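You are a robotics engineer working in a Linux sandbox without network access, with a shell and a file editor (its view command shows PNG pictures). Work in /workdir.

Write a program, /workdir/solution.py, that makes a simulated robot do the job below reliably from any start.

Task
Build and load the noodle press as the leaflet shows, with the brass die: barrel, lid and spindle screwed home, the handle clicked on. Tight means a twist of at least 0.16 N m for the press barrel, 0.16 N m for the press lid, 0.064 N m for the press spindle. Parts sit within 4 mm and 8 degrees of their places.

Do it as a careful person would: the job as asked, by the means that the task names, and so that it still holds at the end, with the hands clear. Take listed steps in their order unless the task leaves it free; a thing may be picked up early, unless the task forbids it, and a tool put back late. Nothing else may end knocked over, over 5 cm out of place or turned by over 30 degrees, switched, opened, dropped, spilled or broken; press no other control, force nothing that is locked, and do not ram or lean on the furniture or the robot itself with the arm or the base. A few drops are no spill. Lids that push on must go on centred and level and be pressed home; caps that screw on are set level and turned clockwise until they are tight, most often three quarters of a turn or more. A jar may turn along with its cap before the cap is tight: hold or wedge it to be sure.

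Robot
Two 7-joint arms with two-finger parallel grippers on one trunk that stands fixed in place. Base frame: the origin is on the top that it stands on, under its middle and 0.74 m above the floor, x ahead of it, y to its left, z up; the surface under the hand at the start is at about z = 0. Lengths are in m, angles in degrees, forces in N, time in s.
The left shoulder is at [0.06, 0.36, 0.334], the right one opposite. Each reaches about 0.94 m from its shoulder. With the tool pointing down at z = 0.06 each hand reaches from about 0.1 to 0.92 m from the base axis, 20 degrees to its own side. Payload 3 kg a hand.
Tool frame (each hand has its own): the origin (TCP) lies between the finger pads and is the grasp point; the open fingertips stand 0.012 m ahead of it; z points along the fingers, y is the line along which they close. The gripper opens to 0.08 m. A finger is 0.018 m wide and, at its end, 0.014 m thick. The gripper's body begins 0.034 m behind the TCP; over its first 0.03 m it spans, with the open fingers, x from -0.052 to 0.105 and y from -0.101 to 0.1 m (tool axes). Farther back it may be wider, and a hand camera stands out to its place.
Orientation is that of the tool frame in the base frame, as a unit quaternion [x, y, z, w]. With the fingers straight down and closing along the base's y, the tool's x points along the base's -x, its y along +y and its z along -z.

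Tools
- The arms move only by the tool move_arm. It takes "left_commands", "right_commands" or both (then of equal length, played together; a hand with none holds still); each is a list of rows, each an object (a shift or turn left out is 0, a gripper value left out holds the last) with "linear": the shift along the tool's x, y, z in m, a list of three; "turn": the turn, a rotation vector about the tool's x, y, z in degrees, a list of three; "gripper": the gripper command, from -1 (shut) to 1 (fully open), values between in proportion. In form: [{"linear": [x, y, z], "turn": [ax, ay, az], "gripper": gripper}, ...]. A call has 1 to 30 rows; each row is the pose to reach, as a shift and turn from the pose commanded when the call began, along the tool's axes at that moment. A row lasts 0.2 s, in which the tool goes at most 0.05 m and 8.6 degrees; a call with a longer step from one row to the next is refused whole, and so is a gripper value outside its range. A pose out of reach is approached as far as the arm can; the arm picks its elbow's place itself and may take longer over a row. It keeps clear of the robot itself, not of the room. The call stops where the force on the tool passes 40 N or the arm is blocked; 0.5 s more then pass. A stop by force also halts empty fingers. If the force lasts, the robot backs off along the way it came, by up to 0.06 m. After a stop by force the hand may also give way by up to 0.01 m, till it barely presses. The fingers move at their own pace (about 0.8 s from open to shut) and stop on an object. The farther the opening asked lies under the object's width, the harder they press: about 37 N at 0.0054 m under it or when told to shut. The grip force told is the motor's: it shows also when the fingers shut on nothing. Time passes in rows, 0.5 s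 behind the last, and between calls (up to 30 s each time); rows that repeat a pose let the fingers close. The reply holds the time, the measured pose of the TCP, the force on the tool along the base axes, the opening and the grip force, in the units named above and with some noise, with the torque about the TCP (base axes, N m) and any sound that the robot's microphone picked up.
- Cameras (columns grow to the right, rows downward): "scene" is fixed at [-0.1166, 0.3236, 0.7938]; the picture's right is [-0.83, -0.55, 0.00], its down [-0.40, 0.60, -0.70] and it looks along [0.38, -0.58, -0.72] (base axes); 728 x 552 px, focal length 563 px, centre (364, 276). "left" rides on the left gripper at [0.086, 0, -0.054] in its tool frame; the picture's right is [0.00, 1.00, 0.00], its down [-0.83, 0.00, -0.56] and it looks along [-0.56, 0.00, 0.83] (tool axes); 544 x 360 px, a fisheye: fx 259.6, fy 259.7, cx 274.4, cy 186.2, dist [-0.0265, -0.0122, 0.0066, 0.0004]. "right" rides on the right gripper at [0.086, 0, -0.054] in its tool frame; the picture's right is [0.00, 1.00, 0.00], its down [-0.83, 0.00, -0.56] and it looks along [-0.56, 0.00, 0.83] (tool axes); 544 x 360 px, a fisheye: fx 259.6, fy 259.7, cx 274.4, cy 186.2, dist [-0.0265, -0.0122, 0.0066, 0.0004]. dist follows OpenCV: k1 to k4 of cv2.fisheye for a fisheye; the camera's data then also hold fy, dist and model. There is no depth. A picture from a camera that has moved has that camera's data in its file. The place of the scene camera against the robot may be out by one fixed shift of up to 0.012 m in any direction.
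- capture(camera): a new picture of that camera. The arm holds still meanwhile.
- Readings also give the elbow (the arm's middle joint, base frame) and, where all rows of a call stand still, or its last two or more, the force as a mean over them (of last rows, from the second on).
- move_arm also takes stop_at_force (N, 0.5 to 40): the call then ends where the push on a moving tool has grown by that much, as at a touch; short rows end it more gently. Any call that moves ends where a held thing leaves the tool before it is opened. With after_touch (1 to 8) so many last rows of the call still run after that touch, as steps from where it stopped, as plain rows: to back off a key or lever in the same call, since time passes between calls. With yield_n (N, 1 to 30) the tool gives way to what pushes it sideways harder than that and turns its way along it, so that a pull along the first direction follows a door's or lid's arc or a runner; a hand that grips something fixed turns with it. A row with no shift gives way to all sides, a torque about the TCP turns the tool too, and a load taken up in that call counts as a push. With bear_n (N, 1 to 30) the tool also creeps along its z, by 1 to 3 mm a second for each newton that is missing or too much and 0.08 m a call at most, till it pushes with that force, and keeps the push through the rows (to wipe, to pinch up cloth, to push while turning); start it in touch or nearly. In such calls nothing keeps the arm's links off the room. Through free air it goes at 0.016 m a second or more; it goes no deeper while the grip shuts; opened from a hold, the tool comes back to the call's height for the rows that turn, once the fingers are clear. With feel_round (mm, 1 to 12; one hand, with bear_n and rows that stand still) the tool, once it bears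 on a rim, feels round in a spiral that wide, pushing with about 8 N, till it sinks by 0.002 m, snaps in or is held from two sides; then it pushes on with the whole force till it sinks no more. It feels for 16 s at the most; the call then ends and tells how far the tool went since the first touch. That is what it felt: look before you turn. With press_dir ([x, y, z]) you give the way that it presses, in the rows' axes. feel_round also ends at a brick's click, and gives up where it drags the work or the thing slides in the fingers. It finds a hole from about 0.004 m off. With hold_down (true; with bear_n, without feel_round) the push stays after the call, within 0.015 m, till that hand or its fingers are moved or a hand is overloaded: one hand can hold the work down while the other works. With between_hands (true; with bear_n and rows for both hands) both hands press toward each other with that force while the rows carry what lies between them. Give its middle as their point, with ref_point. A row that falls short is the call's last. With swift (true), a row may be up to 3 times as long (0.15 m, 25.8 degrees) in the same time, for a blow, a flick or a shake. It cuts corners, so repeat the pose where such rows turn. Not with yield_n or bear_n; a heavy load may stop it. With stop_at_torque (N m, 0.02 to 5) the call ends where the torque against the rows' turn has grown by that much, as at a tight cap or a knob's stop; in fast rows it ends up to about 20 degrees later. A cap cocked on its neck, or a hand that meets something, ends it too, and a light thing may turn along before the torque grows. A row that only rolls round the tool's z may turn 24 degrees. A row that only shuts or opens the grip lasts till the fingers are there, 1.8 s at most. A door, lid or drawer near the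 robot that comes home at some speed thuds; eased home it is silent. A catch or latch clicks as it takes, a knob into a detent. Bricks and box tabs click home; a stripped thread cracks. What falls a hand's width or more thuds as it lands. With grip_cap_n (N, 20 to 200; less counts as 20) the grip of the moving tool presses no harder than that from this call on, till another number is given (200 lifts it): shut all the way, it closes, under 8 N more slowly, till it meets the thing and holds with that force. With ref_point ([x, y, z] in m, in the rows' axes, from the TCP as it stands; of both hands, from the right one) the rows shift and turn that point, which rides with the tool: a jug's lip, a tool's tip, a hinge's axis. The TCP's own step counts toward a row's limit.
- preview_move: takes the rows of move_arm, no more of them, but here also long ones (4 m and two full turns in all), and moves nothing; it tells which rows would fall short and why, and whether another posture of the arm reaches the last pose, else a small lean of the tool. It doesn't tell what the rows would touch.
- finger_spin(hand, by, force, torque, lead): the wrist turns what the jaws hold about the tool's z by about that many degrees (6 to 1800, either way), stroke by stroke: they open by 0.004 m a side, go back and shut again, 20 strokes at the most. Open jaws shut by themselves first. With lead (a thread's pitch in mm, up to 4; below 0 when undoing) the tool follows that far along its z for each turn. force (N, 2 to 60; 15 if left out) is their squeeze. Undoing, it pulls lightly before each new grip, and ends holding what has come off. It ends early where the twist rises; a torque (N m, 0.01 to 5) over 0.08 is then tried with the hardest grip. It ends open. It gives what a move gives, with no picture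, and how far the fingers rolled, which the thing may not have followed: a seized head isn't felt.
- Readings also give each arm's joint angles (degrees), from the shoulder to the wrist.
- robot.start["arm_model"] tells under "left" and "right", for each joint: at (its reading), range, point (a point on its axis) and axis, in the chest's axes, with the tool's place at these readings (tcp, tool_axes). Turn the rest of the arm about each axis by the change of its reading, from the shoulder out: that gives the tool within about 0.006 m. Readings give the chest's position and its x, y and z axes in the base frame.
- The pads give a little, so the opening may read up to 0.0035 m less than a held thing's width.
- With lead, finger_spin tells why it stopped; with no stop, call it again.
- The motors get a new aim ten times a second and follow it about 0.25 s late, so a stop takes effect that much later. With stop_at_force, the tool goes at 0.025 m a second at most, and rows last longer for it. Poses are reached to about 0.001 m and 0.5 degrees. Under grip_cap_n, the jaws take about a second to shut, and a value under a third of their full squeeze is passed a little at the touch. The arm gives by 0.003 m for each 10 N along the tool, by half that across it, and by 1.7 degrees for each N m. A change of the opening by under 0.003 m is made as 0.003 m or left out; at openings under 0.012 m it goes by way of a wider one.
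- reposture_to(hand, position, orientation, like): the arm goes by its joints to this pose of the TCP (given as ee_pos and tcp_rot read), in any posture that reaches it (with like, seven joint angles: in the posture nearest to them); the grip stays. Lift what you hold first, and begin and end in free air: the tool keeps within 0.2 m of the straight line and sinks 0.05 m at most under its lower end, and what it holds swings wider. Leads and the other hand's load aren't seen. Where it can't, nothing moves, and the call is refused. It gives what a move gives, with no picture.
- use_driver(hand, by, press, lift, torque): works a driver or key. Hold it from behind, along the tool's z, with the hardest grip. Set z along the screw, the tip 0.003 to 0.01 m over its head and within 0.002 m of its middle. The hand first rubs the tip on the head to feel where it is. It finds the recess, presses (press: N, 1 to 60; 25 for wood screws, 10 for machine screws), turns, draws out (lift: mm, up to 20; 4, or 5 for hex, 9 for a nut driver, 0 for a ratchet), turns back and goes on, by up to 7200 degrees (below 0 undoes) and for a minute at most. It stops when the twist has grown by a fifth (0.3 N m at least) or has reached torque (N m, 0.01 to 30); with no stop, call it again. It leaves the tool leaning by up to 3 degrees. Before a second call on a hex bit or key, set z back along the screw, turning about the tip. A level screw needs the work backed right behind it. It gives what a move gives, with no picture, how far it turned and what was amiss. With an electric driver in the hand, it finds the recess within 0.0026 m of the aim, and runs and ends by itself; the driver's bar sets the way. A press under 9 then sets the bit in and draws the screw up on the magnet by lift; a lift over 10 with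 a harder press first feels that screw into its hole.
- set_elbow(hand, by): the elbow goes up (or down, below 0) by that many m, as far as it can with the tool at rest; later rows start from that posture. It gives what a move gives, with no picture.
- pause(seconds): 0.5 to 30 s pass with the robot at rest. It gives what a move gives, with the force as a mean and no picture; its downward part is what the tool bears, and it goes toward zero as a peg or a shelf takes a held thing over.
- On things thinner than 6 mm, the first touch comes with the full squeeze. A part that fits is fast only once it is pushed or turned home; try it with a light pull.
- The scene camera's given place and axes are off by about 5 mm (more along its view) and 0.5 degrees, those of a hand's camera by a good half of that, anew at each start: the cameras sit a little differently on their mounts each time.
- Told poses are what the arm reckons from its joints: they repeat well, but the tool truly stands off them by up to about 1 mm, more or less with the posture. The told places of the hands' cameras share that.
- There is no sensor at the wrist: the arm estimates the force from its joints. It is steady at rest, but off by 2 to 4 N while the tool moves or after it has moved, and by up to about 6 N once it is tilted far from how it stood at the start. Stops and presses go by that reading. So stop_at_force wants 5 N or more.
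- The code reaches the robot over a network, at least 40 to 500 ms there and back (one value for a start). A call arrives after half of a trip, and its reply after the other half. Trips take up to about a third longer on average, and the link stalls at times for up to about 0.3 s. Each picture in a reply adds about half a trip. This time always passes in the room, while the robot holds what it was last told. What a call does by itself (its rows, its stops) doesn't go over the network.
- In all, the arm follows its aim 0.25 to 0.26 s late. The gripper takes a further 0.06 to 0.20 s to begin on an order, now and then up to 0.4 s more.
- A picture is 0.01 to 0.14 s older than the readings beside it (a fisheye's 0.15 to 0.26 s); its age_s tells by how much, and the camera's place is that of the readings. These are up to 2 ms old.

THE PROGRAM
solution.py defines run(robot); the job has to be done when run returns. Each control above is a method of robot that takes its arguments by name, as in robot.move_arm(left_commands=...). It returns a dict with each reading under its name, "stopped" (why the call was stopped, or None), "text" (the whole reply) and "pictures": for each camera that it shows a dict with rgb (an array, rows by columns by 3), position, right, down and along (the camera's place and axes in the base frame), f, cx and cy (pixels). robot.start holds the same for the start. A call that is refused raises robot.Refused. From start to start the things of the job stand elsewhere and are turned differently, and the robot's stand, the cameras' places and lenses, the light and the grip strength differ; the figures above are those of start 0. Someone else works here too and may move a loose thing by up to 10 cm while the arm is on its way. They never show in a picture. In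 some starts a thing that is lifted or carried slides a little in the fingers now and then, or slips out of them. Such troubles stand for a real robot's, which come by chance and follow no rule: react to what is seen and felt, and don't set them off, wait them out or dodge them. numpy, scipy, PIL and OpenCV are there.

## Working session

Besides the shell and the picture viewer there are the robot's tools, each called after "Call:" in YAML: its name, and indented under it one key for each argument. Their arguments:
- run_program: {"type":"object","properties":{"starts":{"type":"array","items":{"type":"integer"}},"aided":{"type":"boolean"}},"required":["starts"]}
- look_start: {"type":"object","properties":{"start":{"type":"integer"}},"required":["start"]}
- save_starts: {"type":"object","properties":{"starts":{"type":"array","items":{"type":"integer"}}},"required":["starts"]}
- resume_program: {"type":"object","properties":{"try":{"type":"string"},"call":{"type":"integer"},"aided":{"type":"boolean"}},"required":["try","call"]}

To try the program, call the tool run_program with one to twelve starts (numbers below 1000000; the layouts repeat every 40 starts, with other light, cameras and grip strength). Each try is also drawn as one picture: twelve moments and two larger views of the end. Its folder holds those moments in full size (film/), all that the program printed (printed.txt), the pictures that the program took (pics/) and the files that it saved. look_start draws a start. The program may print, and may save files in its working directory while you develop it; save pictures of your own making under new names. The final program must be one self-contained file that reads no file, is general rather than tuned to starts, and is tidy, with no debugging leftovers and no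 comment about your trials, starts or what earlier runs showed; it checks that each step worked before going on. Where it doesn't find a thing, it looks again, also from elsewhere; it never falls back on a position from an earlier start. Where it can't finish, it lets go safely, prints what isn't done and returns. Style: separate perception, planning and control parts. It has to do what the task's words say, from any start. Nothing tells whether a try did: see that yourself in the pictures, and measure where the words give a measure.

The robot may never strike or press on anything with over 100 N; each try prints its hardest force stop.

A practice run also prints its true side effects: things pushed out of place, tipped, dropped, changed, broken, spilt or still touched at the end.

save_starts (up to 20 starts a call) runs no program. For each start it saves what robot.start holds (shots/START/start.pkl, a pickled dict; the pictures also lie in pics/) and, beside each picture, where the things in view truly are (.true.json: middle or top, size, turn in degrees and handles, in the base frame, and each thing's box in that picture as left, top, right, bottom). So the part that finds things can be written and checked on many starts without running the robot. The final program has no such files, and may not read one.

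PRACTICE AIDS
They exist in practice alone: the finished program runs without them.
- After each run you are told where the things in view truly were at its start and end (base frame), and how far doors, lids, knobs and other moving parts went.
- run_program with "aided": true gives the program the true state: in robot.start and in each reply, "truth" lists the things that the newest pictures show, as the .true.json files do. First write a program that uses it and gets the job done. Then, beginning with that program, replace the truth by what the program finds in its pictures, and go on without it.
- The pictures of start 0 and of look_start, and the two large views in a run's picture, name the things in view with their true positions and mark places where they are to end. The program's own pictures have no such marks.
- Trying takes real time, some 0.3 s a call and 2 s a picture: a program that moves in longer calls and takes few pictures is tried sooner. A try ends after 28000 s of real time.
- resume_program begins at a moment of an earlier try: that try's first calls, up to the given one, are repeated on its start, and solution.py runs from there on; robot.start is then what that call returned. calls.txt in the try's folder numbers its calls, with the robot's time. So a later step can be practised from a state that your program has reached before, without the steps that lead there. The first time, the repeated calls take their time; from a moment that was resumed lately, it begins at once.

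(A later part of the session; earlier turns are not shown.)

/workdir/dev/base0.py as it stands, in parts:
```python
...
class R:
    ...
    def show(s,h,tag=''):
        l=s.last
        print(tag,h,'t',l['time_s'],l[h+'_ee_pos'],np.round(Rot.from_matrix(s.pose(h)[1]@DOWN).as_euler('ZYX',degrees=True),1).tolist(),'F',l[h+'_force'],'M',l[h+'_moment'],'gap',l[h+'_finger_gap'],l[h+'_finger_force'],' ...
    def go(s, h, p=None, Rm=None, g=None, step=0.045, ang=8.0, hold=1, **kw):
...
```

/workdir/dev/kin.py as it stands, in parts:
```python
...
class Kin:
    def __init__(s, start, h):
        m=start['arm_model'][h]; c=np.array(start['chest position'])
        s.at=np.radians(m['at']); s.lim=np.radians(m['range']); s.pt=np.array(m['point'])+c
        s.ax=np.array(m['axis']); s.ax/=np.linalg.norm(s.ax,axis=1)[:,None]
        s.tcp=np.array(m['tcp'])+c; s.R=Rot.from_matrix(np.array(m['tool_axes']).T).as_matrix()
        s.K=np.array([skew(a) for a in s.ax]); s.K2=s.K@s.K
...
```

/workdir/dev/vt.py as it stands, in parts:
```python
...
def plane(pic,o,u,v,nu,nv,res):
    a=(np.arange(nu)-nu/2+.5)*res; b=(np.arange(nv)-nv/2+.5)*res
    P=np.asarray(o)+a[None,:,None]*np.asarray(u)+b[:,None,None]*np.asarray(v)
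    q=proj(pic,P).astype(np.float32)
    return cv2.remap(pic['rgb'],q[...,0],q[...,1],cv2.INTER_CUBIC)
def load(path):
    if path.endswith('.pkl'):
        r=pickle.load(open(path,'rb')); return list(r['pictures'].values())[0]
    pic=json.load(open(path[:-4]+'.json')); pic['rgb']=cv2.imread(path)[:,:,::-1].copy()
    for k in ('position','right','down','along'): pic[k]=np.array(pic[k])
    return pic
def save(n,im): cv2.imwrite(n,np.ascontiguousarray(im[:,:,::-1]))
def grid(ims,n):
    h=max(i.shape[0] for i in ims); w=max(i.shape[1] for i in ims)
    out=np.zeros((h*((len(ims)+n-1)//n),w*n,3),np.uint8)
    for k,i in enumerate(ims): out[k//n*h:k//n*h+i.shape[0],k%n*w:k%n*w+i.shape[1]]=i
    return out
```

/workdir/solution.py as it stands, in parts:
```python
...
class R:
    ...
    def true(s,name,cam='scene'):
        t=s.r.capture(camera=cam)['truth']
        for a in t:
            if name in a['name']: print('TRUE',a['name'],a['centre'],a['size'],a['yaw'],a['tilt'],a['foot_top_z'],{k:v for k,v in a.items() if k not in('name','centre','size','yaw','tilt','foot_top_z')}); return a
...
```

```bash
cd /workdir; cat > dev/t2.py <<'EOF'
from fit0 import *
d='runs/025_start0/'
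log=pickle.load(open(d+'log.pkl','rb'))
ims=[]
for n,ax in (('h0_1',0),('h90_1',1),('h90_0',1),('h-90_1',1)):
    p=load(d+n+'.pkl'); t,R=log[n]
    im=plane(p,t-R[:,2]*0.09,R[:,ax]*np.sign(R[0,ax])*-1,R[:,2],600,560,0.0005).copy()
    for z in range(-220,40,20):
        v=int(280+(z/1000+0.09)/0.0005); cv2.line(im,(0,v),(600,v),(0,255,0) if z%100==0 else (90,160,90),1); cv2.putText(im,str(z),(2,v-2),0,0.4,(0,255,0))
    for x in range(-140,141,20):
        u=int(300+x/0.5); cv2.line(im,(u,0),(u,560),(0,255,0) if x%100==0 else (90,160,90),1)
    ims.append(im)
save('v/a.png',grid(ims,2))
save('v/b.png',cv2.resize(grid([load(d+n+'.pkl')['rgb'] for n in ('roomR','roomL','baseR','pole')],2),None,fx=1.4,fy=1.4))
EOF
python3 dev/t2.py
```

```text
(no output)
```

View /workdir/v/a.png

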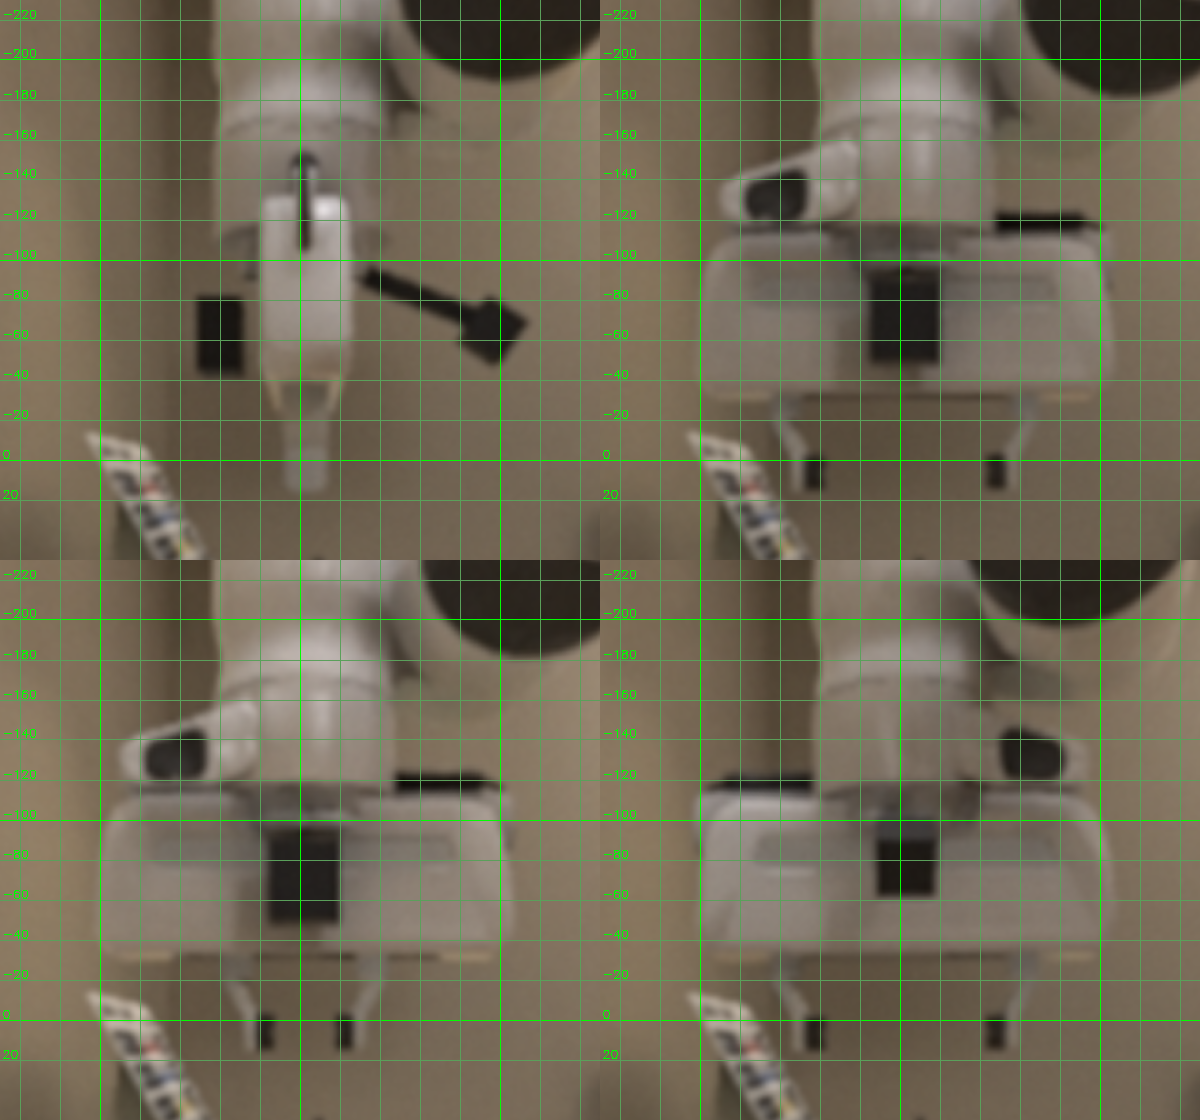

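View /workdir/v/b.png

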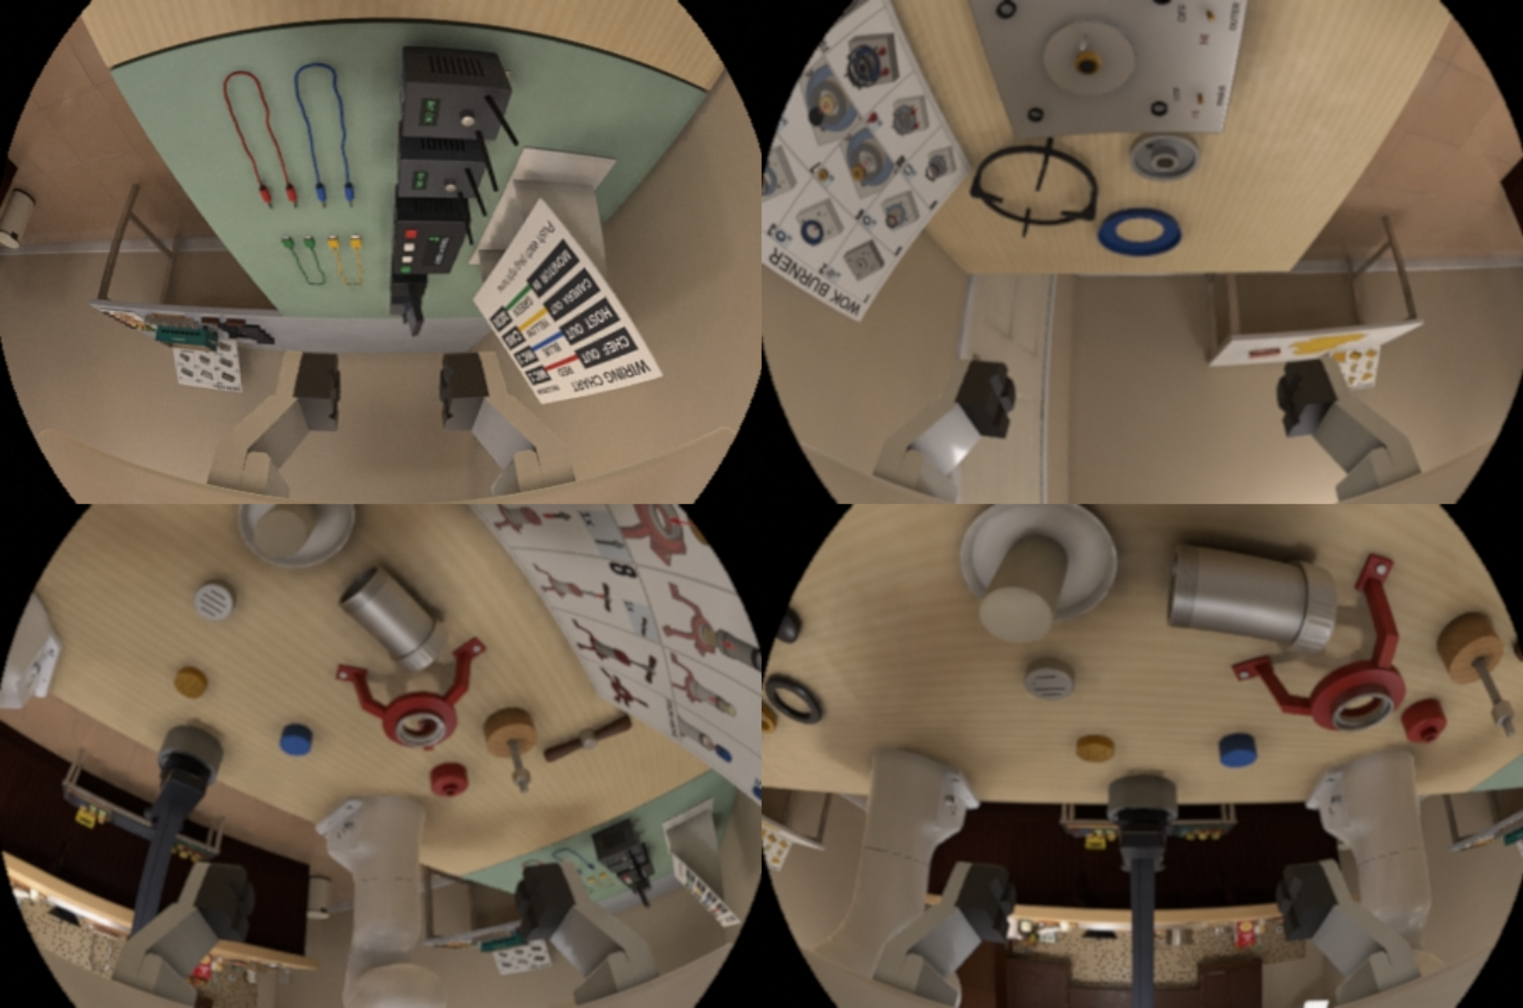

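```bash
cd /workdir; python3 -c "
import json,glob,numpy as np
for s in range(20):
    T={}
    for f in glob.glob(f'shots/{s}/pics/*.true.json'):
        for t in json.load(open(f))['things']: T[t['name']]=t
    d=T.get('steel ribbon die')
    st=(round(d['centre'][0]+0.05,3),round(d['centre'][1]-0.24,3)) if d else None
    print(s,st,' '.join('%s(%.2f,%.2f)'%(k.split()[-1][:4],*T[k]['centre'][:2]) for k in ['brass vermicelli die','press barrel','rice dough roll','press piston','press lid','press spindle','press handle','leaflet'] if k in T))
"; cat runs/009_start0/solution.py | sed -n '/^def run/,$p'; cat runs/005_start0/solution.py | sed -n '/^def run/,$p'
```

```text
0 None die(0.13,0.05) barr(0.37,-0.06) roll(0.38,0.07) pist(0.14,-0.11) lid(0.23,-0.33) spin(0.35,-0.30) hand(0.44,-0.40) leaf(0.58,-0.12)
1 None die(0.23,-0.04) barr(0.34,0.28) roll(0.37,0.43) pist(0.45,-0.11) lid(0.47,0.04) spin(0.35,0.01) hand(0.27,-0.15) leaf(0.64,0.08)
2 None die(0.14,0.00) barr(0.41,-0.04) roll(0.39,0.09) pist(0.41,-0.14) lid(0.23,-0.49) spin(0.27,-0.29) hand(0.43,-0.59) leaf(0.59,-0.14)
3 (0.31, -0.06) die(0.56,0.20) barr(0.20,-0.20) roll(0.35,0.22) pist(0.39,-0.32) lid(0.34,0.03) spin(0.36,-0.19) hand(0.23,-0.31) leaf(0.59,-0.13)
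4 (0.31, -0.01) die(0.48,0.10) barr(0.43,-0.09) roll(0.37,0.31) pist(0.30,-0.27) lid(0.19,-0.02) spin(0.28,-0.14) hand(0.39,-0.41) leaf(0.65,-0.10)
5 (0.31, -0.11) die(0.25,-0.26) barr(0.48,0.12) roll(0.35,0.22) pist(0.48,-0.15) lid(0.47,0.01) spin(0.37,-0.27) hand(0.47,-0.40) leaf(0.65,-0.16)
6 None die(0.40,-0.20) barr(0.46,-0.04) roll(0.36,0.23) pist(0.49,-0.20) lid(0.32,-0.40) spin(0.40,-0.29) hand(0.13,-0.14) leaf(0.63,-0.14)
7 (0.31, 0.14) die(0.39,0.18) barr(0.42,0.09) roll(0.43,0.32) pist(0.46,-0.08) lid(0.18,0.02) spin(0.36,-0.04) hand(0.25,-0.14) leaf(0.65,0.16)
8 None die(0.31,-0.27) barr(0.30,-0.04) roll(0.45,0.14) pist(0.45,-0.43) lid(0.22,-0.17) spin(0.47,-0.25) hand(0.20,-0.57) leaf(0.65,-0.28)
9 (0.31, 0.14) die(0.13,0.14) barr(0.47,0.04) roll(0.36,0.41) pist(0.13,-0.16) lid(0.47,0.22) spin(0.35,-0.06) hand(0.15,-0.01) leaf(0.65,0.12)
10 (0.31, 0.14) die(0.47,0.42) barr(0.18,0.15) roll(0.35,0.37) pist(0.31,-0.20) lid(0.48,0.07) spin(0.42,-0.04) hand(0.20,-0.21) leaf(0.65,0.17)
11 (0.31, 0.04) die(0.32,-0.09) barr(0.36,0.19) roll(0.29,0.38) pist(0.17,0.06) lid(0.12,-0.08) spin(0.43,-0.13) hand(0.12,-0.20) leaf(0.61,0.03)
12 None die(0.11,0.12) barr(0.38,0.23) roll(0.28,0.48) pist(0.12,-0.11) lid(0.33,-0.00) spin(0.23,-0.06) hand(0.35,-0.16) leaf(0.55,0.19)
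13 None die(0.29,0.09) barr(0.41,-0.11) roll(0.39,0.24) pist(0.44,0.07) lid(0.22,-0.28) spin(0.44,-0.25) hand(0.25,-0.41) leaf(0.66,-0.12)
14 (0.31, -0.21) die(0.23,0.14) barr(0.15,-0.21) roll(0.39,0.08) pist(0.29,-0.52) lid(0.42,-0.43) spin(0.32,-0.39) hand(0.56,-0.55) leaf(0.61,-0.08)
15 None die(0.12,0.02) barr(0.35,0.15) roll(0.45,0.45) pist(0.15,0.16) lid(0.27,-0.21) spin(0.34,-0.00) hand(0.38,-0.17) leaf(0.57,0.12)
16 None die(0.38,0.02) barr(0.46,-0.10) roll(0.34,0.23) pist(0.20,-0.19) lid(0.38,-0.21) spin(0.31,-0.33) hand(0.43,-0.47) leaf(0.63,-0.10)
17 None die(0.36,0.01) barr(0.16,0.13) roll(0.38,0.18) pist(0.39,-0.27) lid(0.39,-0.13) spin(0.24,-0.21) hand(0.28,-0.37) leaf(0.67,0.03)
18 None die(0.52,0.20) barr(0.29,0.26) roll(0.46,0.37) pist(0.34,-0.12) lid(0.45,0.12) spin(0.31,0.02) hand(0.30,-0.23) leaf(0.66,0.06)
19 (0.26, 0.19) die(0.41,0.21) barr(0.28,0.27) roll(0.38,0.52) pist(0.41,0.05) lid(0.23,-0.16) spin(0.31,-0.01) hand(0.15,0.08) leaf(0.60,0.24)
def run(robot):
    r=R(robot); h='left'
    r.last=robot.pause(seconds=0.5)
    def gr(ws,h='right'):
        x=r.last=robot.move_arm(**{h+'_commands':[{'gripper':G(w)} for w in ws]}); return x[h+'_finger_gap']
    for name,seq in [('one 3mm',[[0.040],[0.037]]),('one 3.5mm',[[0.0405],[0.037]]),('one 5mm',[[0.042],[0.037]]),('one 9mm',[[0.046],[0.037]]),('ramp1',[[0.046],np.linspace(0.045,0.037,9)]),('ramp.5',[[0.043],np.linspace(0.0425,0.037,12)])]:
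        out=[]
        for k in range(5):
            gr([0.055]); a=gr(seq[0]); b=gr(seq[1]); c=robot.pause(seconds=0.5)['right_finger_gap']; out.append((round(a*1000,1),round(b*1000,1),round(c*1000,1)))
        print(name,out)
    Rm=rz(-90)@DOWN; B=np.array([0.380,0.066,0.0])
    r.grip(h,0.046); r.cap(h,'b0'); r.grip(h,0.040); r.grip(h,0.0365); r.raw(h,[{},{}])
    r.go(h,B+[0,0,0.09],Rm,step=0.01);r.true('dough r',h); r.show(h)
    r.go(h,B+[0,0,0.24],Rm);r.true('dough r',h); r.show(h)
    r.go(h,S+[0,0,0.24],Rm)
    r.fine(h,S+[0,0,0.222],Rm); r.cap(h,'b1');r.true('dough r',h); r.show(h)
    r.go(h,S+[0,0,0.168],Rm,step=0.003,stop_at_force=6); r.cap(h,'b2');r.true('dough r',h)
    r.grip(h,0.055);r.true('dough r',h)
    r.go(h,S+[0,0,0.22],Rm); r.cap(h,'b3')
def run(robot):
    r=R(robot); h='left'
    r.last=robot.pause(seconds=0.5)
    B=np.array([0.367,-0.062,0.0])
    Rm=rz(-94)@DOWN
    r.go(h,B+[0,0,0.15],Rm,g=1); r.cap(h,'b0')
    r.go(h,B+[0,0,0.07],Rm); r.cap(h,'b1')
    r.go(h,B+[0,0,0.030],Rm,stop_at_force=8,step=0.004)
    r.grip(h,0); r.cap(h,'b2')
    r.go(h,B+[0,0,0.14],Rm); r.true('barrel',h)
    B=np.array([0.22,0.0,0.0]); Rm=rz(-180)@DOWN
    r.go(h,B+[0,0,0.14],Rm)
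    r.go(h,B+[0,0,0.04],Rm); touch(r,h,0.02)
    r.grip(h,0.08)
    r.go(h,B+[0,0,0.14],Rm); t=r.true('barrel',h)
    r.go(h,B+[0,0,0.14],rz(-90)@DOWN); r.cap(h,'b3')
    r.go(h,B+[0.1,0,0.14],DOWN); r.cap(h,'b4');t=r.true('barrel',h)
    a=np.radians(t['yaw']); u=np.array([np.cos(a),np.sin(a),0]); P=np.array(t['centre'])+u*0.028; P[2]=0.028
    Rm=rz(t['yaw'])@ry(45)@DOWN
    r.go(h,P-Rm[:,2]*0.1,Rm); r.cap(h,'b5')
    r.go(h,P-Rm[:,2]*0.03,Rm); r.cap(h,'b6')
    r.go(h,P,Rm,stop_at_force=10,step=0.003)
    r.grip(h,0); r.cap(h,'b7')
    r.go(h,P+[0,0,0.15],Rm); r.true('barrel',h)
    Rm=ry(-42)@DOWN
    r.go(h,[0.43,-0.04,0.18],Rm); r.true('barrel',h); r.cap(h,'b8')
    r.go(h,[0.43,-0.04,0.085],Rm); touch(r,h,0.03); r.true('barrel',h); r.cap(h,'b9')
    r.grip(h,0.08)
    r.raw(h,[{'linear':[0,0,-0.04]},{'linear':[0,0,-0.08]}])
    t=r.true('barrel',h); r.cap(h,'b10')
    r.go(h,[0.43,-0.04,0.18],DOWN); r.cap(h,'b11')
```

```bash
mkdir -p /workdir/src; cd /workdir; cat > dev/t3.py <<'EOF'
from fit0 import *
d='runs/025_start0/'
ims=[]
for n in ('pole','baseR'):
    p=load(d+n+'.pkl')
    for z in (0.0,0.06,0.09):
        im=plane(p,[0.05,0,z],[0,-1,0],[-1,0,0],500,500,0.0006).copy()
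        for x in range(-100,201,20):
            v=int(250-(x/1000-0.05)/0.0006); cv2.line(im,(0,v),(500,v),(0,255,0) if x%100==0 else (90,160,90),1); cv2.putText(im,str(x),(2,v-2),0,0.4,(0,255,0))
        for y in range(-140,141,20):
            u=int(250-y/0.6); cv2.line(im,(u,0),(u,500),(0,255,0) if y%100==0 else (90,160,90),1)
        ims.append(im)
p=load('shots/0/pics/000_scene.png')
for z in (0.0,0.06,0.09):
        im=plane(p,[0.05,0,z],[0,-1,0],[-1,0,0],500,500,0.0006).copy()
        for x in range(-100,201,20):
            v=int(250-(x/1000-0.05)/0.0006); cv2.line(im,(0,v),(500,v),(0,255,0) if x%100==0 else (90,160,90),1); cv2.putText(im,str(x),(2,v-2),0,0.4,(0,255,0))
        for y in range(-140,141,20):
            u=int(250-y/0.6); cv2.line(im,(u,0),(u,500),(0,255,0) if y%100==0 else (90,160,90),1)
        ims.append(im)
save('v/a.png',grid(ims,3))
EOF
python3 dev/t3.py; python3 -c "
import json
for s in range(20): print(s,[round(v,2) for v in json.load(open(f'/workdir/shots/{s}/pics/000_scene.json'))['position']],end='; ')"
```

```text
0 [-0.12, 0.32, 0.79]; 1 [0.03, -0.03, 1.07]; 2 [-0.18, 0.37, 0.74]; 3 [-0.19, 0.32, 0.81]; 4 [-0.04, -0.67, 0.83]; 5 [0.02, -0.69, 0.81]; 6 [0.03, -0.79, 0.78]; 7 [0.12, 0.73, 0.71]; 8 [0.07, -0.03, 1.04]; 9 [0.05, 0.7, 0.91]; 10 [-0.71, 1.44, 1.55]; 11 [-0.1, 0.01, 0.87]; 12 [-0.35, -0.56, 0.66]; 13 [0.08, -0.79, 0.64]; 14 [-0.85, -1.16, 1.01]; 15 [-0.15, -0.16, 1.38]; 16 [-0.04, -0.13, 1.07]; 17 [0.08, -0.8, 0.69]; 18 [0.13, -0.58, 0.67]; 19 [-0.42, -0.49, 1.5]; 
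```

View /workdir/v/a.png

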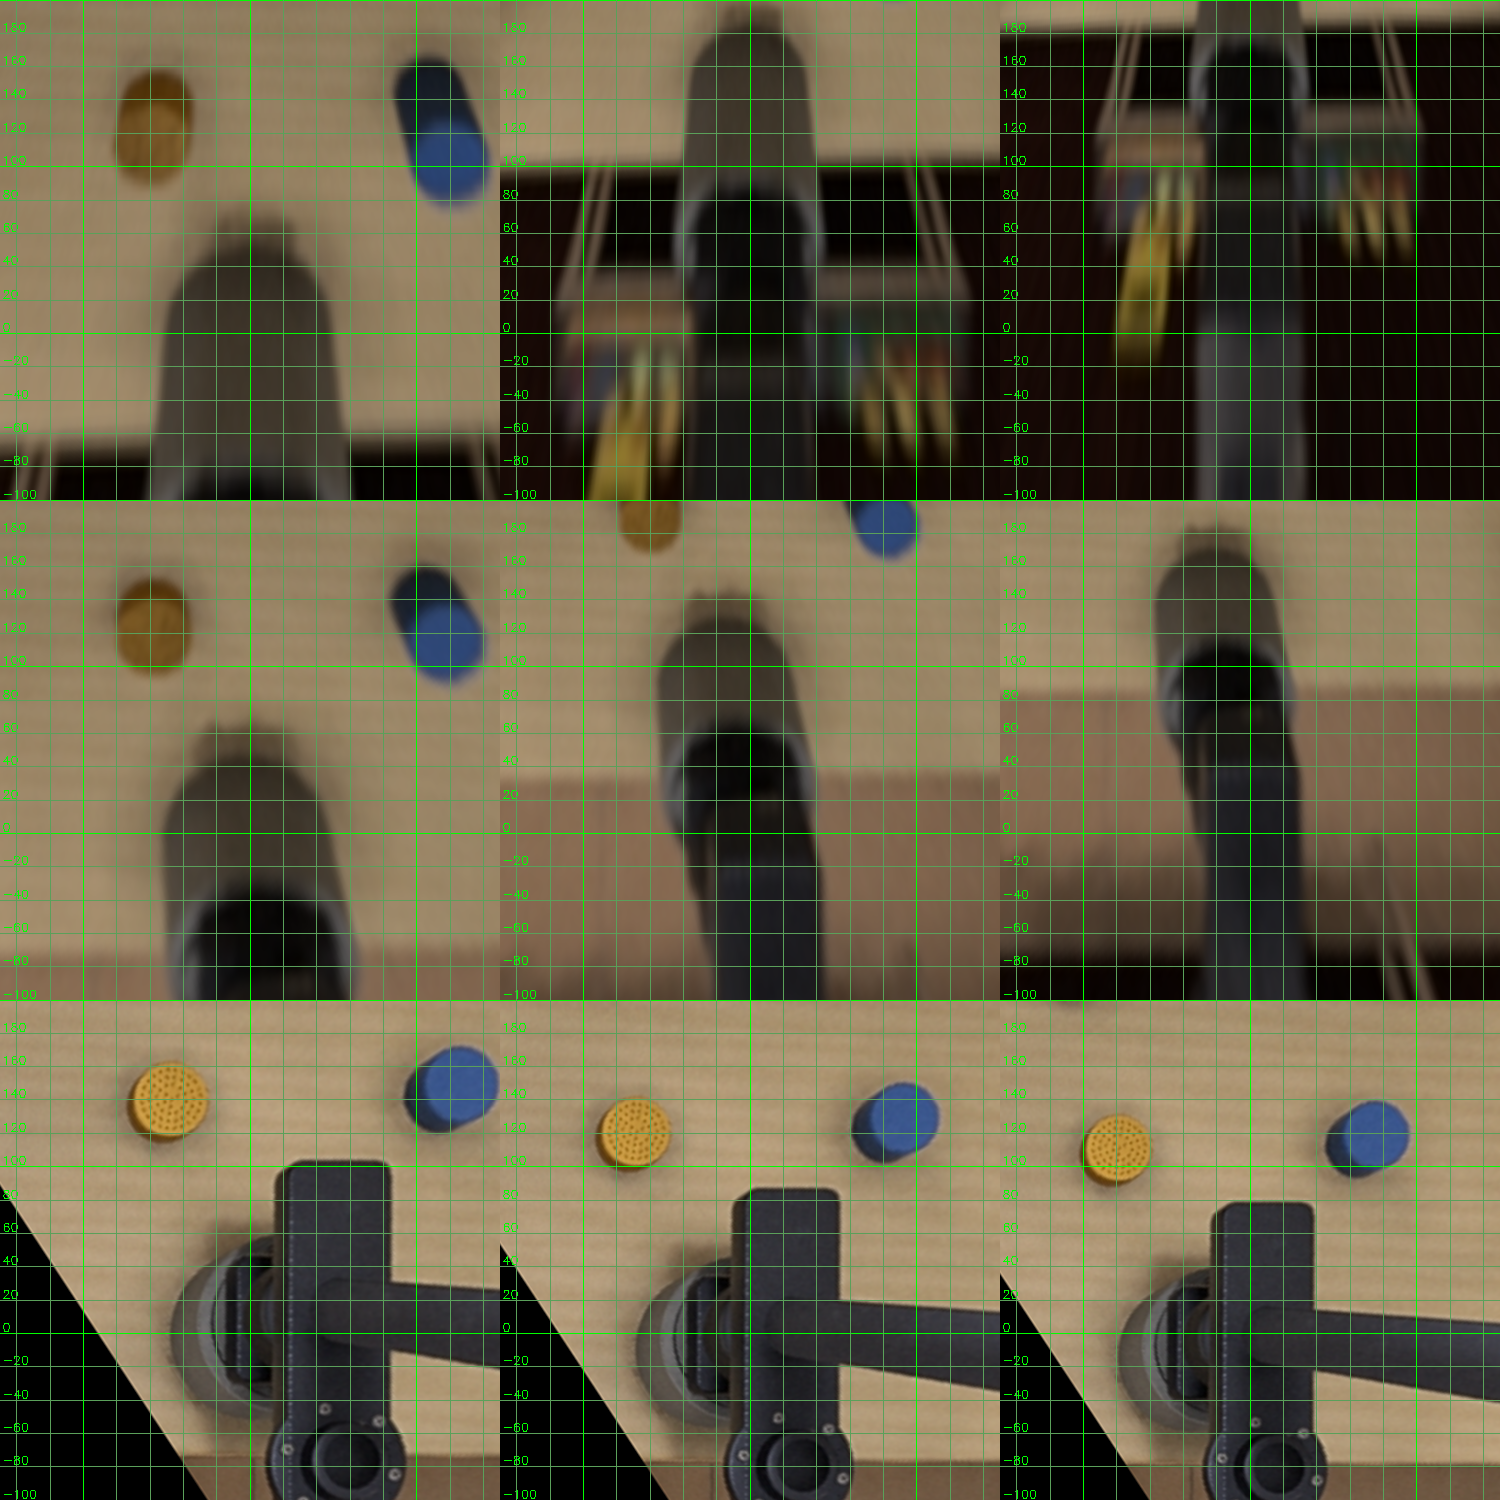

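```bash
cd /workdir; cat > src/a_base.py <<'EOF'
"""Build and load the noodle press: die, barrel, dough, piston, lid, spindle, handle.

The file has five parts: geometry and shapes, perception (hand cameras only), planning,
control, and the job itself.  Lengths are in metres and angles in degrees.  A pose is a
4 x 4 matrix.  A part's pose has its origin in the middle of its underside and z along its axis.
"""
from dataclasses import dataclass

import cv2
import numpy as np
from scipy import ndimage
from scipy.optimize import least_squares
from scipy.spatial.transform import Rotation

# =============================================================================================
# Geometry and shapes
# =============================================================================================

X, Y, UP = np.eye(3)


def unit(v):
    return v / np.maximum(np.linalg.norm(v, axis=-1, keepdims=True), 1e-12)


def turn(axis, degrees):
    return Rotation.from_rotvec(np.radians(degrees) * np.asarray(axis, float)).as_matrix()


def frame(position=(0, 0, 0), axes=None):
    pose = np.eye(4)
    pose[:3, 3] = position
    if axes is not None:
        pose[:3, :3] = axes
    return pose


def shifted(pose, offset):
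    moved = np.array(pose)
    moved[..., :3, 3] += offset
    return moved


def apply(pose, points):
    """Points of a frame (or of each of a stack of frames) in the frame's parent."""
    return np.asarray(points) @ np.swapaxes(pose[..., :3, :3], -1, -2) + (
        pose[:3, 3] if pose.ndim == 2 else pose[..., None, :3, 3])


def heading(v):
    return np.degrees(np.arctan2(v[..., 1], v[..., 0]))


def level(degrees):
    """The horizontal unit vector with this heading."""
    return np.array([np.cos(np.radians(degrees)), np.sin(np.radians(degrees)), 0.0])


def wrap(degrees, period=360.0):
    return (degrees + period / 2) % period - period / 2


def tilt_of(pose):
    return float(np.degrees(np.arccos(np.clip(pose[2, 2], -1, 1))))


def angle_between(a, b):
    return float(np.degrees(Rotation.from_matrix(a[:3, :3].T @ b[:3, :3]).magnitude()))


def distance(a, b):
    return float(np.linalg.norm(a[:3, 3] - b[:3, 3]))


def hand_axes(yaw, lean=0.0):
    """Fingers down, camera looking toward `yaw`; `lean` swings the fingertips that way too."""
    return turn(UP, yaw) @ turn(Y, -lean) @ np.diag([-1.0, 1.0, -1.0])


@dataclass(frozen=True)
class Cone:
    """A solid of revolution between two points, with a radius at each."""
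    start: tuple
    end: tuple
    start_radius: float
    end_radius: float

    def placed(self, pose):
        return Cone(tuple(apply(pose, self.start)), tuple(apply(pose, self.end)),
                    self.start_radius, self.end_radius)

    def clearance(self, points):
        """Roughly the signed distance of points from the surface."""
        span = np.subtract(self.end, self.start)
        length = np.linalg.norm(span)
        offset = points - self.start
        along = offset @ (span / length)
        across = np.sqrt(np.maximum(np.einsum("...i,...i", offset, offset) - along ** 2, 0))
        radius = np.interp(along, (0, length), (self.start_radius, self.end_radius))
        side, face = across - radius, np.abs(along - length / 2) - length / 2
        outside = np.hypot(np.maximum(side, 0), np.maximum(face, 0))
        return outside + np.minimum(np.maximum(side, face), 0)

    def cross_axes(self):
        axis = unit(np.subtract(self.end, self.start))
        first = unit(np.cross(axis, UP if abs(axis[2]) < 0.9 else X))
        return axis, first, np.cross(axis, first)

    def surface(self, rings=3, around=12):
        _, first, second = self.cross_axes()
        t = np.linspace(0, 1, rings)[:, None, None]
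        phi = np.linspace(0, 2 * np.pi, around, endpoint=False)[None, :, None]
        middle = (1 - t) * np.array(self.start) + t * np.array(self.end)
        radius = (1 - t) * self.start_radius + t * self.end_radius
        return (middle + radius * (np.cos(phi) * first + np.sin(phi) * second)).reshape(-1, 3)


def drum(radius, bottom, top, top_radius=None, at=(0, 0)):
    return Cone((*at, bottom), (*at, top), radius, top_radius or radius)


def stand_shape():
    cones = [drum(0.040, 0.055, 0.063), drum(0.0255, 0.063, 0.072)]
    for leg in (0, 120, 240):
        knee, ankle, toe = (r * level(leg) + z * UP
                            for r, z in ((0.062, 0.056), (0.076, 0.004), (0.098, 0.002)))
        hip = 0.034 * level(leg) + 0.058 * UP
        cones += [Cone(tuple(a), tuple(b), r, r)
                  for a, b, r in ((hip, knee, 0.008), (knee, ankle, 0.008), (ankle, toe, 0.009))]
    return tuple(cones)


def handle_shape():
    cones = [drum(0.013, 0, 0.023)]
    for way in (1, -1):
        root, swell, end = ((way * x, 0, 0.013) for x in (0.012, 0.066, 0.074))
        cones += [Cone(root, swell, 0.0065, 0.010), Cone(swell, end, 0.010, 0.0075)]
    return tuple(cones)


SHAPES = {
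    "stand": stand_shape(),
    "die": (drum(0.022, 0, 0.014),),
    "barrel": (drum(0.029, 0, 0.018), drum(0.0255, 0.018, 0.092)),
    "dough": (drum(0.020, 0, 0.060),),
    "piston": (drum(0.022, 0, 0.024),),
    "lid": (drum(0.029, 0, 0.027), drum(0.011, 0.027, 0.037)),
    "spindle": (drum(0.006, 0, 0.070), drum(0.011, 0.070, 0.086), drum(0.005, 0.086, 0.100)),
    "handle": handle_shape(),
    "saucer": (drum(0.040, 0, 0.013, 0.050),),
    "block": (drum(0.035, 0, 0.030),),
}


def cones_of(name, pose):
    return [cone.placed(pose) for cone in SHAPES[name]]


def surface_of(name):
    return np.vstack([cone.surface() for cone in SHAPES[name]])


class Trouble(Exception):
    """A step did not work out; the message says how."""

EOF
cat > src/c_plan.py <<'EOF'

# =============================================================================================
# Planning
# =============================================================================================

class Kinematics:
    """One arm's forward and inverse kinematics, for stacks of poses, from the robot's model."""

    def __init__(self, start, name):
        model, chest = start["arm_model"][name], np.array(start["chest position"])
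        self.side = 1 if name == "left" else -1
        self.at, self.limits = np.array(model["at"]), np.array(model["range"])
        self.points = np.array(model["point"]) + chest
        self.axes = unit(np.array(model["axis"]))
        self.tool = frame(np.array(model["tcp"]) + chest,
                          Rotation.from_matrix(np.array(model["tool_axes"]).T).as_matrix())
        self.shoulder = self.points[0]

    def chain(self, joints):
        """The tool's poses, and a point on and the direction of every joint's axis."""
        pose = np.tile(np.eye(4), (len(joints), 1, 1))
        points, axes = [], []
        for angle, point, axis in zip((joints - self.at).T, self.points, self.axes):
            points.append(pose[:, :3, :3] @ point + pose[:, :3, 3])
            axes.append(pose[:, :3, :3] @ axis)
            step = np.tile(np.eye(4), (len(joints), 1, 1))
            step[:, :3, :3] = turn(angle[:, None] * axis, 1.0)
            step[:, :3, 3] = point - step[:, :3, :3] @ point
            pose = pose @ step
        return pose @ self.tool, np.stack(points, 1), np.stack(axes, 1)

    def solve(self, targets):
        """Joint angles with the elbow up, and how far (degrees) they keep from their limits.

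        The margin is below zero where a target is out of reach.
        """
        bearing = heading(targets[:, :3, 3] - self.shoulder)
        yaw = heading(np.cross(targets[:, :3, 1], UP))
        joints = np.tile([0.0, 10.0, 0.0, 125.0, 0.0, 45.0, 0.0], (len(targets), 1))
        joints[:, 0] = -self.side * bearing
        middle = self.limits[6].mean()
        joints[:, 6] = middle + wrap(self.side * (yaw - bearing) - middle)
        for _ in range(22):
            tool, points, axes = self.chain(joints)
            twist = targets[:, :3, :3] @ np.swapaxes(tool[:, :3, :3], 1, 2)
            error = np.hstack([targets[:, :3, 3] - tool[:, :3, 3],
                               0.2 * Rotation.from_matrix(twist).as_rotvec()])
            levers = np.cross(axes, tool[:, None, :3, 3] - points)
            jacobian = np.concatenate([levers, 0.2 * axes], axis=2)
            drift = np.zeros_like(joints)
            drift[:, 2] = -0.5 * np.radians(joints[:, 2])
            gram = np.swapaxes(jacobian, 1, 2) @ jacobian + 1e-5 * np.eye(6)
            wanted = error - np.einsum("nji,nj->ni", jacobian, drift)
            step = drift + (jacobian @ np.linalg.solve(gram, wanted[..., None]))[..., 0]
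            joints = np.clip(joints + np.clip(np.degrees(step), -20, 20), *self.limits.T)
        margin = np.minimum(joints - self.limits[:, 0], self.limits[:, 1] - joints)
        margin[:, 3] = np.minimum(3 * margin[:, 3], joints[:, 3] - 40)
        return joints, np.where(np.linalg.norm(error, axis=1) < 1e-3, margin.min(axis=1), -1.0)

    def links(self, joints):
        """Points along the upper arm, the forearm and the wrist."""
        tool, points, _ = self.chain(joints)
        wrist = tool[:, :3, 3] - 0.207 * tool[:, :3, 2]
        shoulder, elbow, forearm_end = points[:, 0], points[:, 3], points[:, 5]
        along = [shoulder + t * (elbow - shoulder) for t in (0, 0.33, 0.67, 1)]
        along += [elbow + t * (forearm_end - elbow) for t in (0.25, 0.5, 0.75, 1)]
        return np.stack(along + [wrist], 1)


def box_points(xs, ys, zs):
    return np.stack(np.meshgrid(xs, ys, zs), -1).reshape(-1, 3)


HAND_BODY = np.vstack([
    box_points((-0.018, 0.018), np.linspace(-0.1, 0.1, 15), (-0.034,)),
    box_points((-0.023, 0.023), np.linspace(-0.102, 0.102, 9), (-0.06, -0.11)),
    box_points((0.0,), (-0.102, 0.102), (-0.034, -0.06, -0.085, -0.14)),
    box_points((-0.053, -0.035), (-0.018, 0, 0.018), (-0.043, -0.063, -0.083)),
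    box_points((0.075,), (-0.017, 0, 0.017), (-0.058, -0.08)),
    box_points((0.094,), (-0.017, 0, 0.017), (-0.047, -0.083)),
    box_points((0.109,), (-0.017, 0, 0.017), (-0.068,)),
    box_points((0.04, 0.058), (-0.008, 0.008), (-0.075,)),
    drum(0.046, -0.19, -0.11).surface(rings=3, around=10),
])
FINGERTIP = 0.012
LINK_RADIUS = 0.065


def hand_points(opening):
    """Points on the outside of the hand, in the tool's frame."""
    finger = np.vstack([box_points((-0.009, 0, 0.009), (0.0, 0.014), (FINGERTIP, 0.0)),
                        box_points((-0.011, 0.011), (0.021, 0.027), (-0.014, -0.024))])
    finger[:, 1] += opening / 2
    return np.vstack([HAND_BODY, finger, finger * (1, -1, 1)])


POLE = (drum(0.048, 0, 0.04), drum(0.034, 0.04, 0.9),
        Cone((-0.1, 0, 0.095), (0.072, 0, 0.095), 0.034, 0.034))


def arm_foot(shoulder):
    return drum(0.105, 0, 0.44, at=shoulder[:2])


class Scene:
    """What is known of the table: the things of the job, and clutter as a map of heights."""

    def __init__(self, shoulders):
        self.things = {}
        self.fixed = list(POLE) + [arm_foot(shoulder) for shoulder in shoulders]
        self.clutter = None

    def clearance(self, points, without=()):
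        """For each group of points (the last but one axis), the room to the nearest obstacle."""
        room = np.full(points.shape[:-1], 0.2)
        if self.clutter is not None:
            room = np.minimum(room, self.clutter.clearance(points))
        cones = self.fixed + [cone for name, pose in self.things.items() if name not in without
                              for cone in cones_of(name, pose)]
        flat = points.reshape(-1, 3)
        low, high = flat.min(axis=0), flat.max(axis=0)
        for cone in cones:
            reach = max(cone.start_radius, cone.end_radius) + 0.06
            ends = np.array([cone.start, cone.end])
            if np.all(ends.max(axis=0) + reach > low) and np.all(ends.min(axis=0) - reach < high):
                room = np.minimum(room, cone.clearance(points))
        return room.min(axis=-1)

EOF
cat > src/d_control.py <<'EOF'

# =============================================================================================
# Control
# =============================================================================================

class Slipped(Trouble):
    """The held part has left the fingers."""


class Link:
    """The robot, with its latest readings."""

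    def __init__(self, robot):
        self.robot = robot
        self.readings = dict(robot.start)

    def call(self, tool, **arguments):
        try:
            reply = getattr(self.robot, tool)(**arguments)
        except self.robot.Refused as refusal:
            raise Trouble(f"{tool} was refused: {refusal}") from None
        if "left_ee_pos" in reply:
            self.readings = reply
        return reply


class Arm:
    """Moves one arm and keeps track of the pose that it was last told to hold."""

    ROWS_PER_CALL = 30
    PARKED = (0.0, -30.0, -90.0, 110.0, -30.0, 70.0, -45.0)

    def __init__(self, link, name):
        self.link, self.name = link, name
        self.kinematics = Kinematics(link.robot.start, name)
        self.side = self.kinematics.side
        self.aim = self.pose
        self.parked = False

    def reading(self, key):
        return self.link.readings[f"{self.name}_{key}"]

    @property
    def pose(self):
        return frame(self.reading("ee_pos"), Rotation.from_quat(self.reading("tcp_rot")).as_matrix())

    @property
    def joints(self):
        return np.array(self.reading("joint angles"))

    @property
    def gap(self):
        return self.reading("finger_gap")

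    def rows(self, poses):
        steps = np.linalg.inv(self.aim) @ np.asarray(poses)
        turns = Rotation.from_matrix(steps[:, :3, :3]).as_rotvec(degrees=True)
        return [{"linear": step[:3, 3].tolist(), "turn": rotation.tolist()}
                for step, rotation in zip(steps, turns)]

    def send(self, rows, **options):
        return self.link.call("move_arm", **{f"{self.name}_commands": rows}, **options)

    def reaches(self, poses):
        """Whether the robot itself expects to get along these poses."""
        picks = np.unique(np.linspace(0, len(poses) - 1, self.ROWS_PER_CALL).round().astype(int))
        rows = self.rows(np.asarray(poses)[picks])
        return "fall short" not in self.link.call(
            "preview_move", **{f"{self.name}_commands": rows})["text"]

    def follow(self, poses, **options):
        """Go along the poses, one a row.  Returns why the arm stopped early, or None."""
        self.parked = False
        for first in range(0, len(poses), self.ROWS_PER_CALL):
            batch = poses[first:first + self.ROWS_PER_CALL]
            stopped = self.send(self.rows(batch), **options)["stopped"]
            self.aim = np.array(batch[-1])
            if stopped or distance(self.aim, self.pose) > 0.012:
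                self.aim = self.pose
                if stopped and "left the tool" in stopped:
                    raise Slipped("the part slipped out of the fingers")
                return stopped or "the arm fell short"
        return None

    def go(self, poses, **options):
        """Follow the poses through free air, and come to rest at the last."""
        stopped = self.follow(list(poses) + [poses[-1]], **options)
        if stopped:
            raise Trouble(f"the {self.name} arm did not get through: {stopped}")

    def move(self, goal, step=0.04, **options):
        self.go(straight_path(self.aim, goal, step), **options)

    def reposture(self, joints):
        goal = self.kinematics.chain(np.array([joints]))[0][0]
        self.link.call("reposture_to", hand=self.name, position=goal[:3, 3].tolist(),
                       orientation=Rotation.from_matrix(goal[:3, :3]).as_quat().tolist(),
                       like=[float(angle) for angle in joints])
        self.aim, self.parked = self.pose, False

    def open_to(self, opening):
        self.send([{"gripper": float(np.clip(opening / 0.04 - 1, -1, 1))}])
        return self.gap

    def picture(self):
        return self.link.call("capture", camera=self.name)


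def straight_path(start, goal, step=0.04, turn_step=8.0):
    swing = Rotation.from_matrix(start[:3, :3].T @ goal[:3, :3]).as_rotvec(degrees=True)
    count = int(np.ceil(max(distance(start, goal) / step, np.linalg.norm(swing) / turn_step, 1)))
    return [frame((1 - t) * start[:3, 3] + t * goal[:3, 3], start[:3, :3] @ turn(swing, t))
            for t in np.arange(1, count + 1) / count]

EOF
cat src/a_base.py src/c_plan.py src/d_control.py > dev/lib.py; cat > dev/t4.py <<'EOF'
import sys,time,pickle; sys.path.insert(0,'/workdir/dev')
from lib import *
np.set_printoptions(precision=1,suppress=True,linewidth=160)
st=pickle.load(open('/workdir/shots/0/start.pkl','rb'))
for n in ('left','right'):
    k=Kinematics(st,n); s=k.side
    T=[frame((0.31,-0.16,z),hand_axes(-90*s)) for z in (0.085,0.16,0.27)]
    T+=[frame((0.26,0.19,z),hand_axes(-90*s)) for z in (0.085,0.16,0.27)]
    T+=[frame((0.35,s*y,0.36),hand_axes(-90*s,-21)) for y in (-0.05,0.13,0.31,0.49)]
    T+=[frame((0.225,-0.331,0.03),hand_axes(y,l)) for y,l in ((0,0),(180,30),(180,-30),(90,30))]
    t=time.time(); q,m=k.solve(np.array(T)); print(n,time.time()-t)
    for a,b in zip(q,m): print(a,round(b,1))
    t=time.time(); q,m=k.solve(np.array(T*40)); print(n,time.time()-t)
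EOF
python3 dev/t4.py
```

```text
left 0.008726358413696289
[ 64.3  27.4   0.  121.2   0.   31.4 -25.7] 64.4
[ 64.3  18.5   0.  121.4   0.   40.1 -25.7] 73.1
[ 64.3   8.6   0.  117.1   0.   54.3 -25.7] 77.1
[ 40.4 -10.   -0.  174.    0.    9.8 -49.6] -1.0
[ 40.4 -34.8  -0.  174.    0.   34.3 -49.6] -1.0
[ 40.4 -52.7  -0.  171.7   0.   61.  -49.6] 6.9
[ 59.    2.   -0.  109.7 -10.7  86.5 -28.6] 69.7
[ 46.  -23.2  -0.  137.  -14.6  81.9 -40. ] 75.8
[ 22.1 -44.1   0.1 153.6 -19.7  79.4 -62.6] 54.9
[-13.6 -48.2   0.1 158.5 -22.3  66.3 -95.1] 46.5
[76.6 52.3  0.  84.8  0.  42.9 76.6] 42.4
[  70.3   59.6    0.1   71.    31.4   64.2 -127.3] 31.0
[ 81.7  52.7  -0.3  85.9 -43.4  45.6 -66.3] 45.9
[  78.8   81.8   -1.8   25.2   -3.7  102.4 -191.7] -1.0
left 0.047551631927490234
right 0.0074536800384521484
[ 38.6  -1.4   0.  169.9   0.   11.5 -51.4] 12.2
[ 38.6 -20.    0.  170.2   0.   29.8 -51.4] 11.5
[ 38.6 -37.7   0.  163.4   0.   54.2 -51.4] 31.7
[ 70.   28.3  -0.  119.5  -0.   32.2 -20. ] 65.2
[ 70.   19.6  -0.  119.6  -0.   40.8 -20. ] 73.8
[ 70.    9.9  -0.  115.3  -0.   54.8 -20. ] 75.3
[ 59.    2.   -0.  109.8 -10.7  86.5 -28.7] 69.8
[ 45.9 -23.3  -0.  137.1 -14.6  81.9 -40. ] 75.7
[ 22.1 -44.1   0.1 153.6 -19.7  79.4 -62.7] 54.9
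[-13.6 -48.2   0.1 158.5 -22.3  66.3 -95.1] 46.5
[  9.7 -99.   -0.  174.   -0.   84.7   9.8] -1.0
[   8.7    6.5    0.   174.     8.9   29.1 -180.3] -1.0
[   0.3  -52.6 -164.   174.  -164.    26.9 -172.9] -1.0
[   0.6    4.8   -0.2  174.    95.    30.1 -185.4] -1.0
right 0.045447587966918945
```

```bash
cd /workdir; cat > dev/t5.py <<'EOF'
import sys,time,pickle; sys.path.insert(0,'/workdir/dev')
from lib import *
np.set_printoptions(precision=2,suppress=True,linewidth=160)
st=pickle.load(open('/workdir/shots/0/start.pkl','rb'))
k=Kinematics(st,'right')
rng=np.random.default_rng(0)
def solve(T,N=600):
    q=rng.uniform(k.limits[:,0],k.limits[:,1],(N,7)); tg=np.tile(T,(N,1,1))
    for _ in range(60):
        tool,points,axes=k.chain(q)
        tw=tg[:,:3,:3]@np.swapaxes(tool[:,:3,:3],1,2)
        e=np.hstack([tg[:,:3,3]-tool[:,:3,3],0.2*Rotation.from_matrix(tw).as_rotvec()])
        J=np.concatenate([np.cross(axes,tool[:,None,:3,3]-points),0.2*axes],2)
        g=np.swapaxes(J,1,2)@J+1e-5*np.eye(6)
        q=np.clip(q+np.clip(np.degrees((J@np.linalg.solve(g,e[...,None]))[...,0]),-20,20),k.limits[:,0]+3,k.limits[:,1]-3)
    ok=np.linalg.norm(e,axis=1)<1e-3
    return q[ok],k.chain(q[ok])[1] if ok.any() else None
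for d in (0.26,0.23,0.2,0.18):
  for z in (0.03,0.13,0.25):
    q,P=solve(frame((0.06+d,-0.36,z),hand_axes(0)))
    print(d,z,len(q))
    if len(q):
        o=np.argsort(-P[:,3,2])
        for i in o[[0,len(o)//8]]: print('   ',q[i].round(0),'elbow',P[i,3],'wrist',P[i,5])
EOF
python3 dev/t5.py
```

```text
0.26 0.03 274
    [ 10.  14. -26. 170. -65.  -7.  49.] elbow [ 0.21 -0.37  0.62] wrist [ 0.26 -0.43  0.24]
    [  26.   22.  -42.  161. -101.  -14.   87.] elbow [ 0.24 -0.33  0.61] wrist [ 0.32 -0.45  0.24]
0.26 0.13 22
    [-115.   -9.  109.  151. -161.  -27. -203.] elbow [ 0.16 -0.32  0.64] wrist [ 0.4  -0.39  0.34]
    [  65.    9.  -71.  151. -161.  -27. -203.] elbow [ 0.16 -0.32  0.64] wrist [ 0.4  -0.39  0.34]
0.26 0.25 165
    [-41. -66.  46. 171.  43.  73. -34.] elbow [-0.1  -0.14  0.51] wrist [ 0.25 -0.31  0.46]
    [ 134.   72. -130.  170.   48.   78.  -39.] elbow [-0.09 -0.11  0.48] wrist [ 0.25 -0.3   0.46]
0.23 0.03 127
    [ 28.  14.  -6. 167. 105.   2. -82.] elbow [ 0.2  -0.29  0.62] wrist [ 0.28 -0.27  0.24]
    [  -4.   16.  -15.  163. -116.   -4.   98.] elbow [ 0.22 -0.39  0.62] wrist [ 0.3  -0.45  0.24]
0.23 0.13 9
    [  91.    8.  -97.  156. -161.  -26. -204.] elbow [ 0.14 -0.32  0.65] wrist [ 0.37 -0.4   0.34]
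    [  91.    8.  -97.  156. -161.  -26. -204.] elbow [ 0.14 -0.32  0.65] wrist [ 0.37 -0.4   0.34]
0.23 0.25 0
0.2 0.03 36
    [ 40.  13. -16. 169. 117.   4. -92.] elbow [ 0.19 -0.28  0.62] wrist [ 0.26 -0.27  0.24]
    [ -31.   13.    8.  168. -121.    2.   97.] elbow [ 0.2  -0.43  0.62] wrist [ 0.27 -0.45  0.24]
0.2 0.13 25
    [ 116.    9. -124.  162. -161.  -25. -205.] elbow [ 0.12 -0.32  0.65] wrist [ 0.34 -0.4   0.34]
    [ 116.    9. -124.  162. -161.  -25. -205.] elbow [ 0.12 -0.32  0.65] wrist [ 0.34 -0.4   0.34]
0.2 0.25 0
0.18 0.03 23
    [-135.  -13.  161.  170.  125.    5.  -99.] elbow [ 0.18 -0.27  0.62] wrist [ 0.25 -0.27  0.24]
    [-135.  -13.  161.  170.  125.    5.  -99.] elbow [ 0.18 -0.27  0.62] wrist [ 0.25 -0.27  0.24]
0.18 0.13 30
    [ 129.   11. -137.  165. -161.  -24. -206.] elbow [ 0.1  -0.32  0.66] wrist [ 0.32 -0.4   0.34]
    [ 129.   11. -137.  165. -161.  -24. -206.] elbow [ 0.1  -0.32  0.66] wrist [ 0.32 -0.4   0.34]
0.18 0.25 0
```

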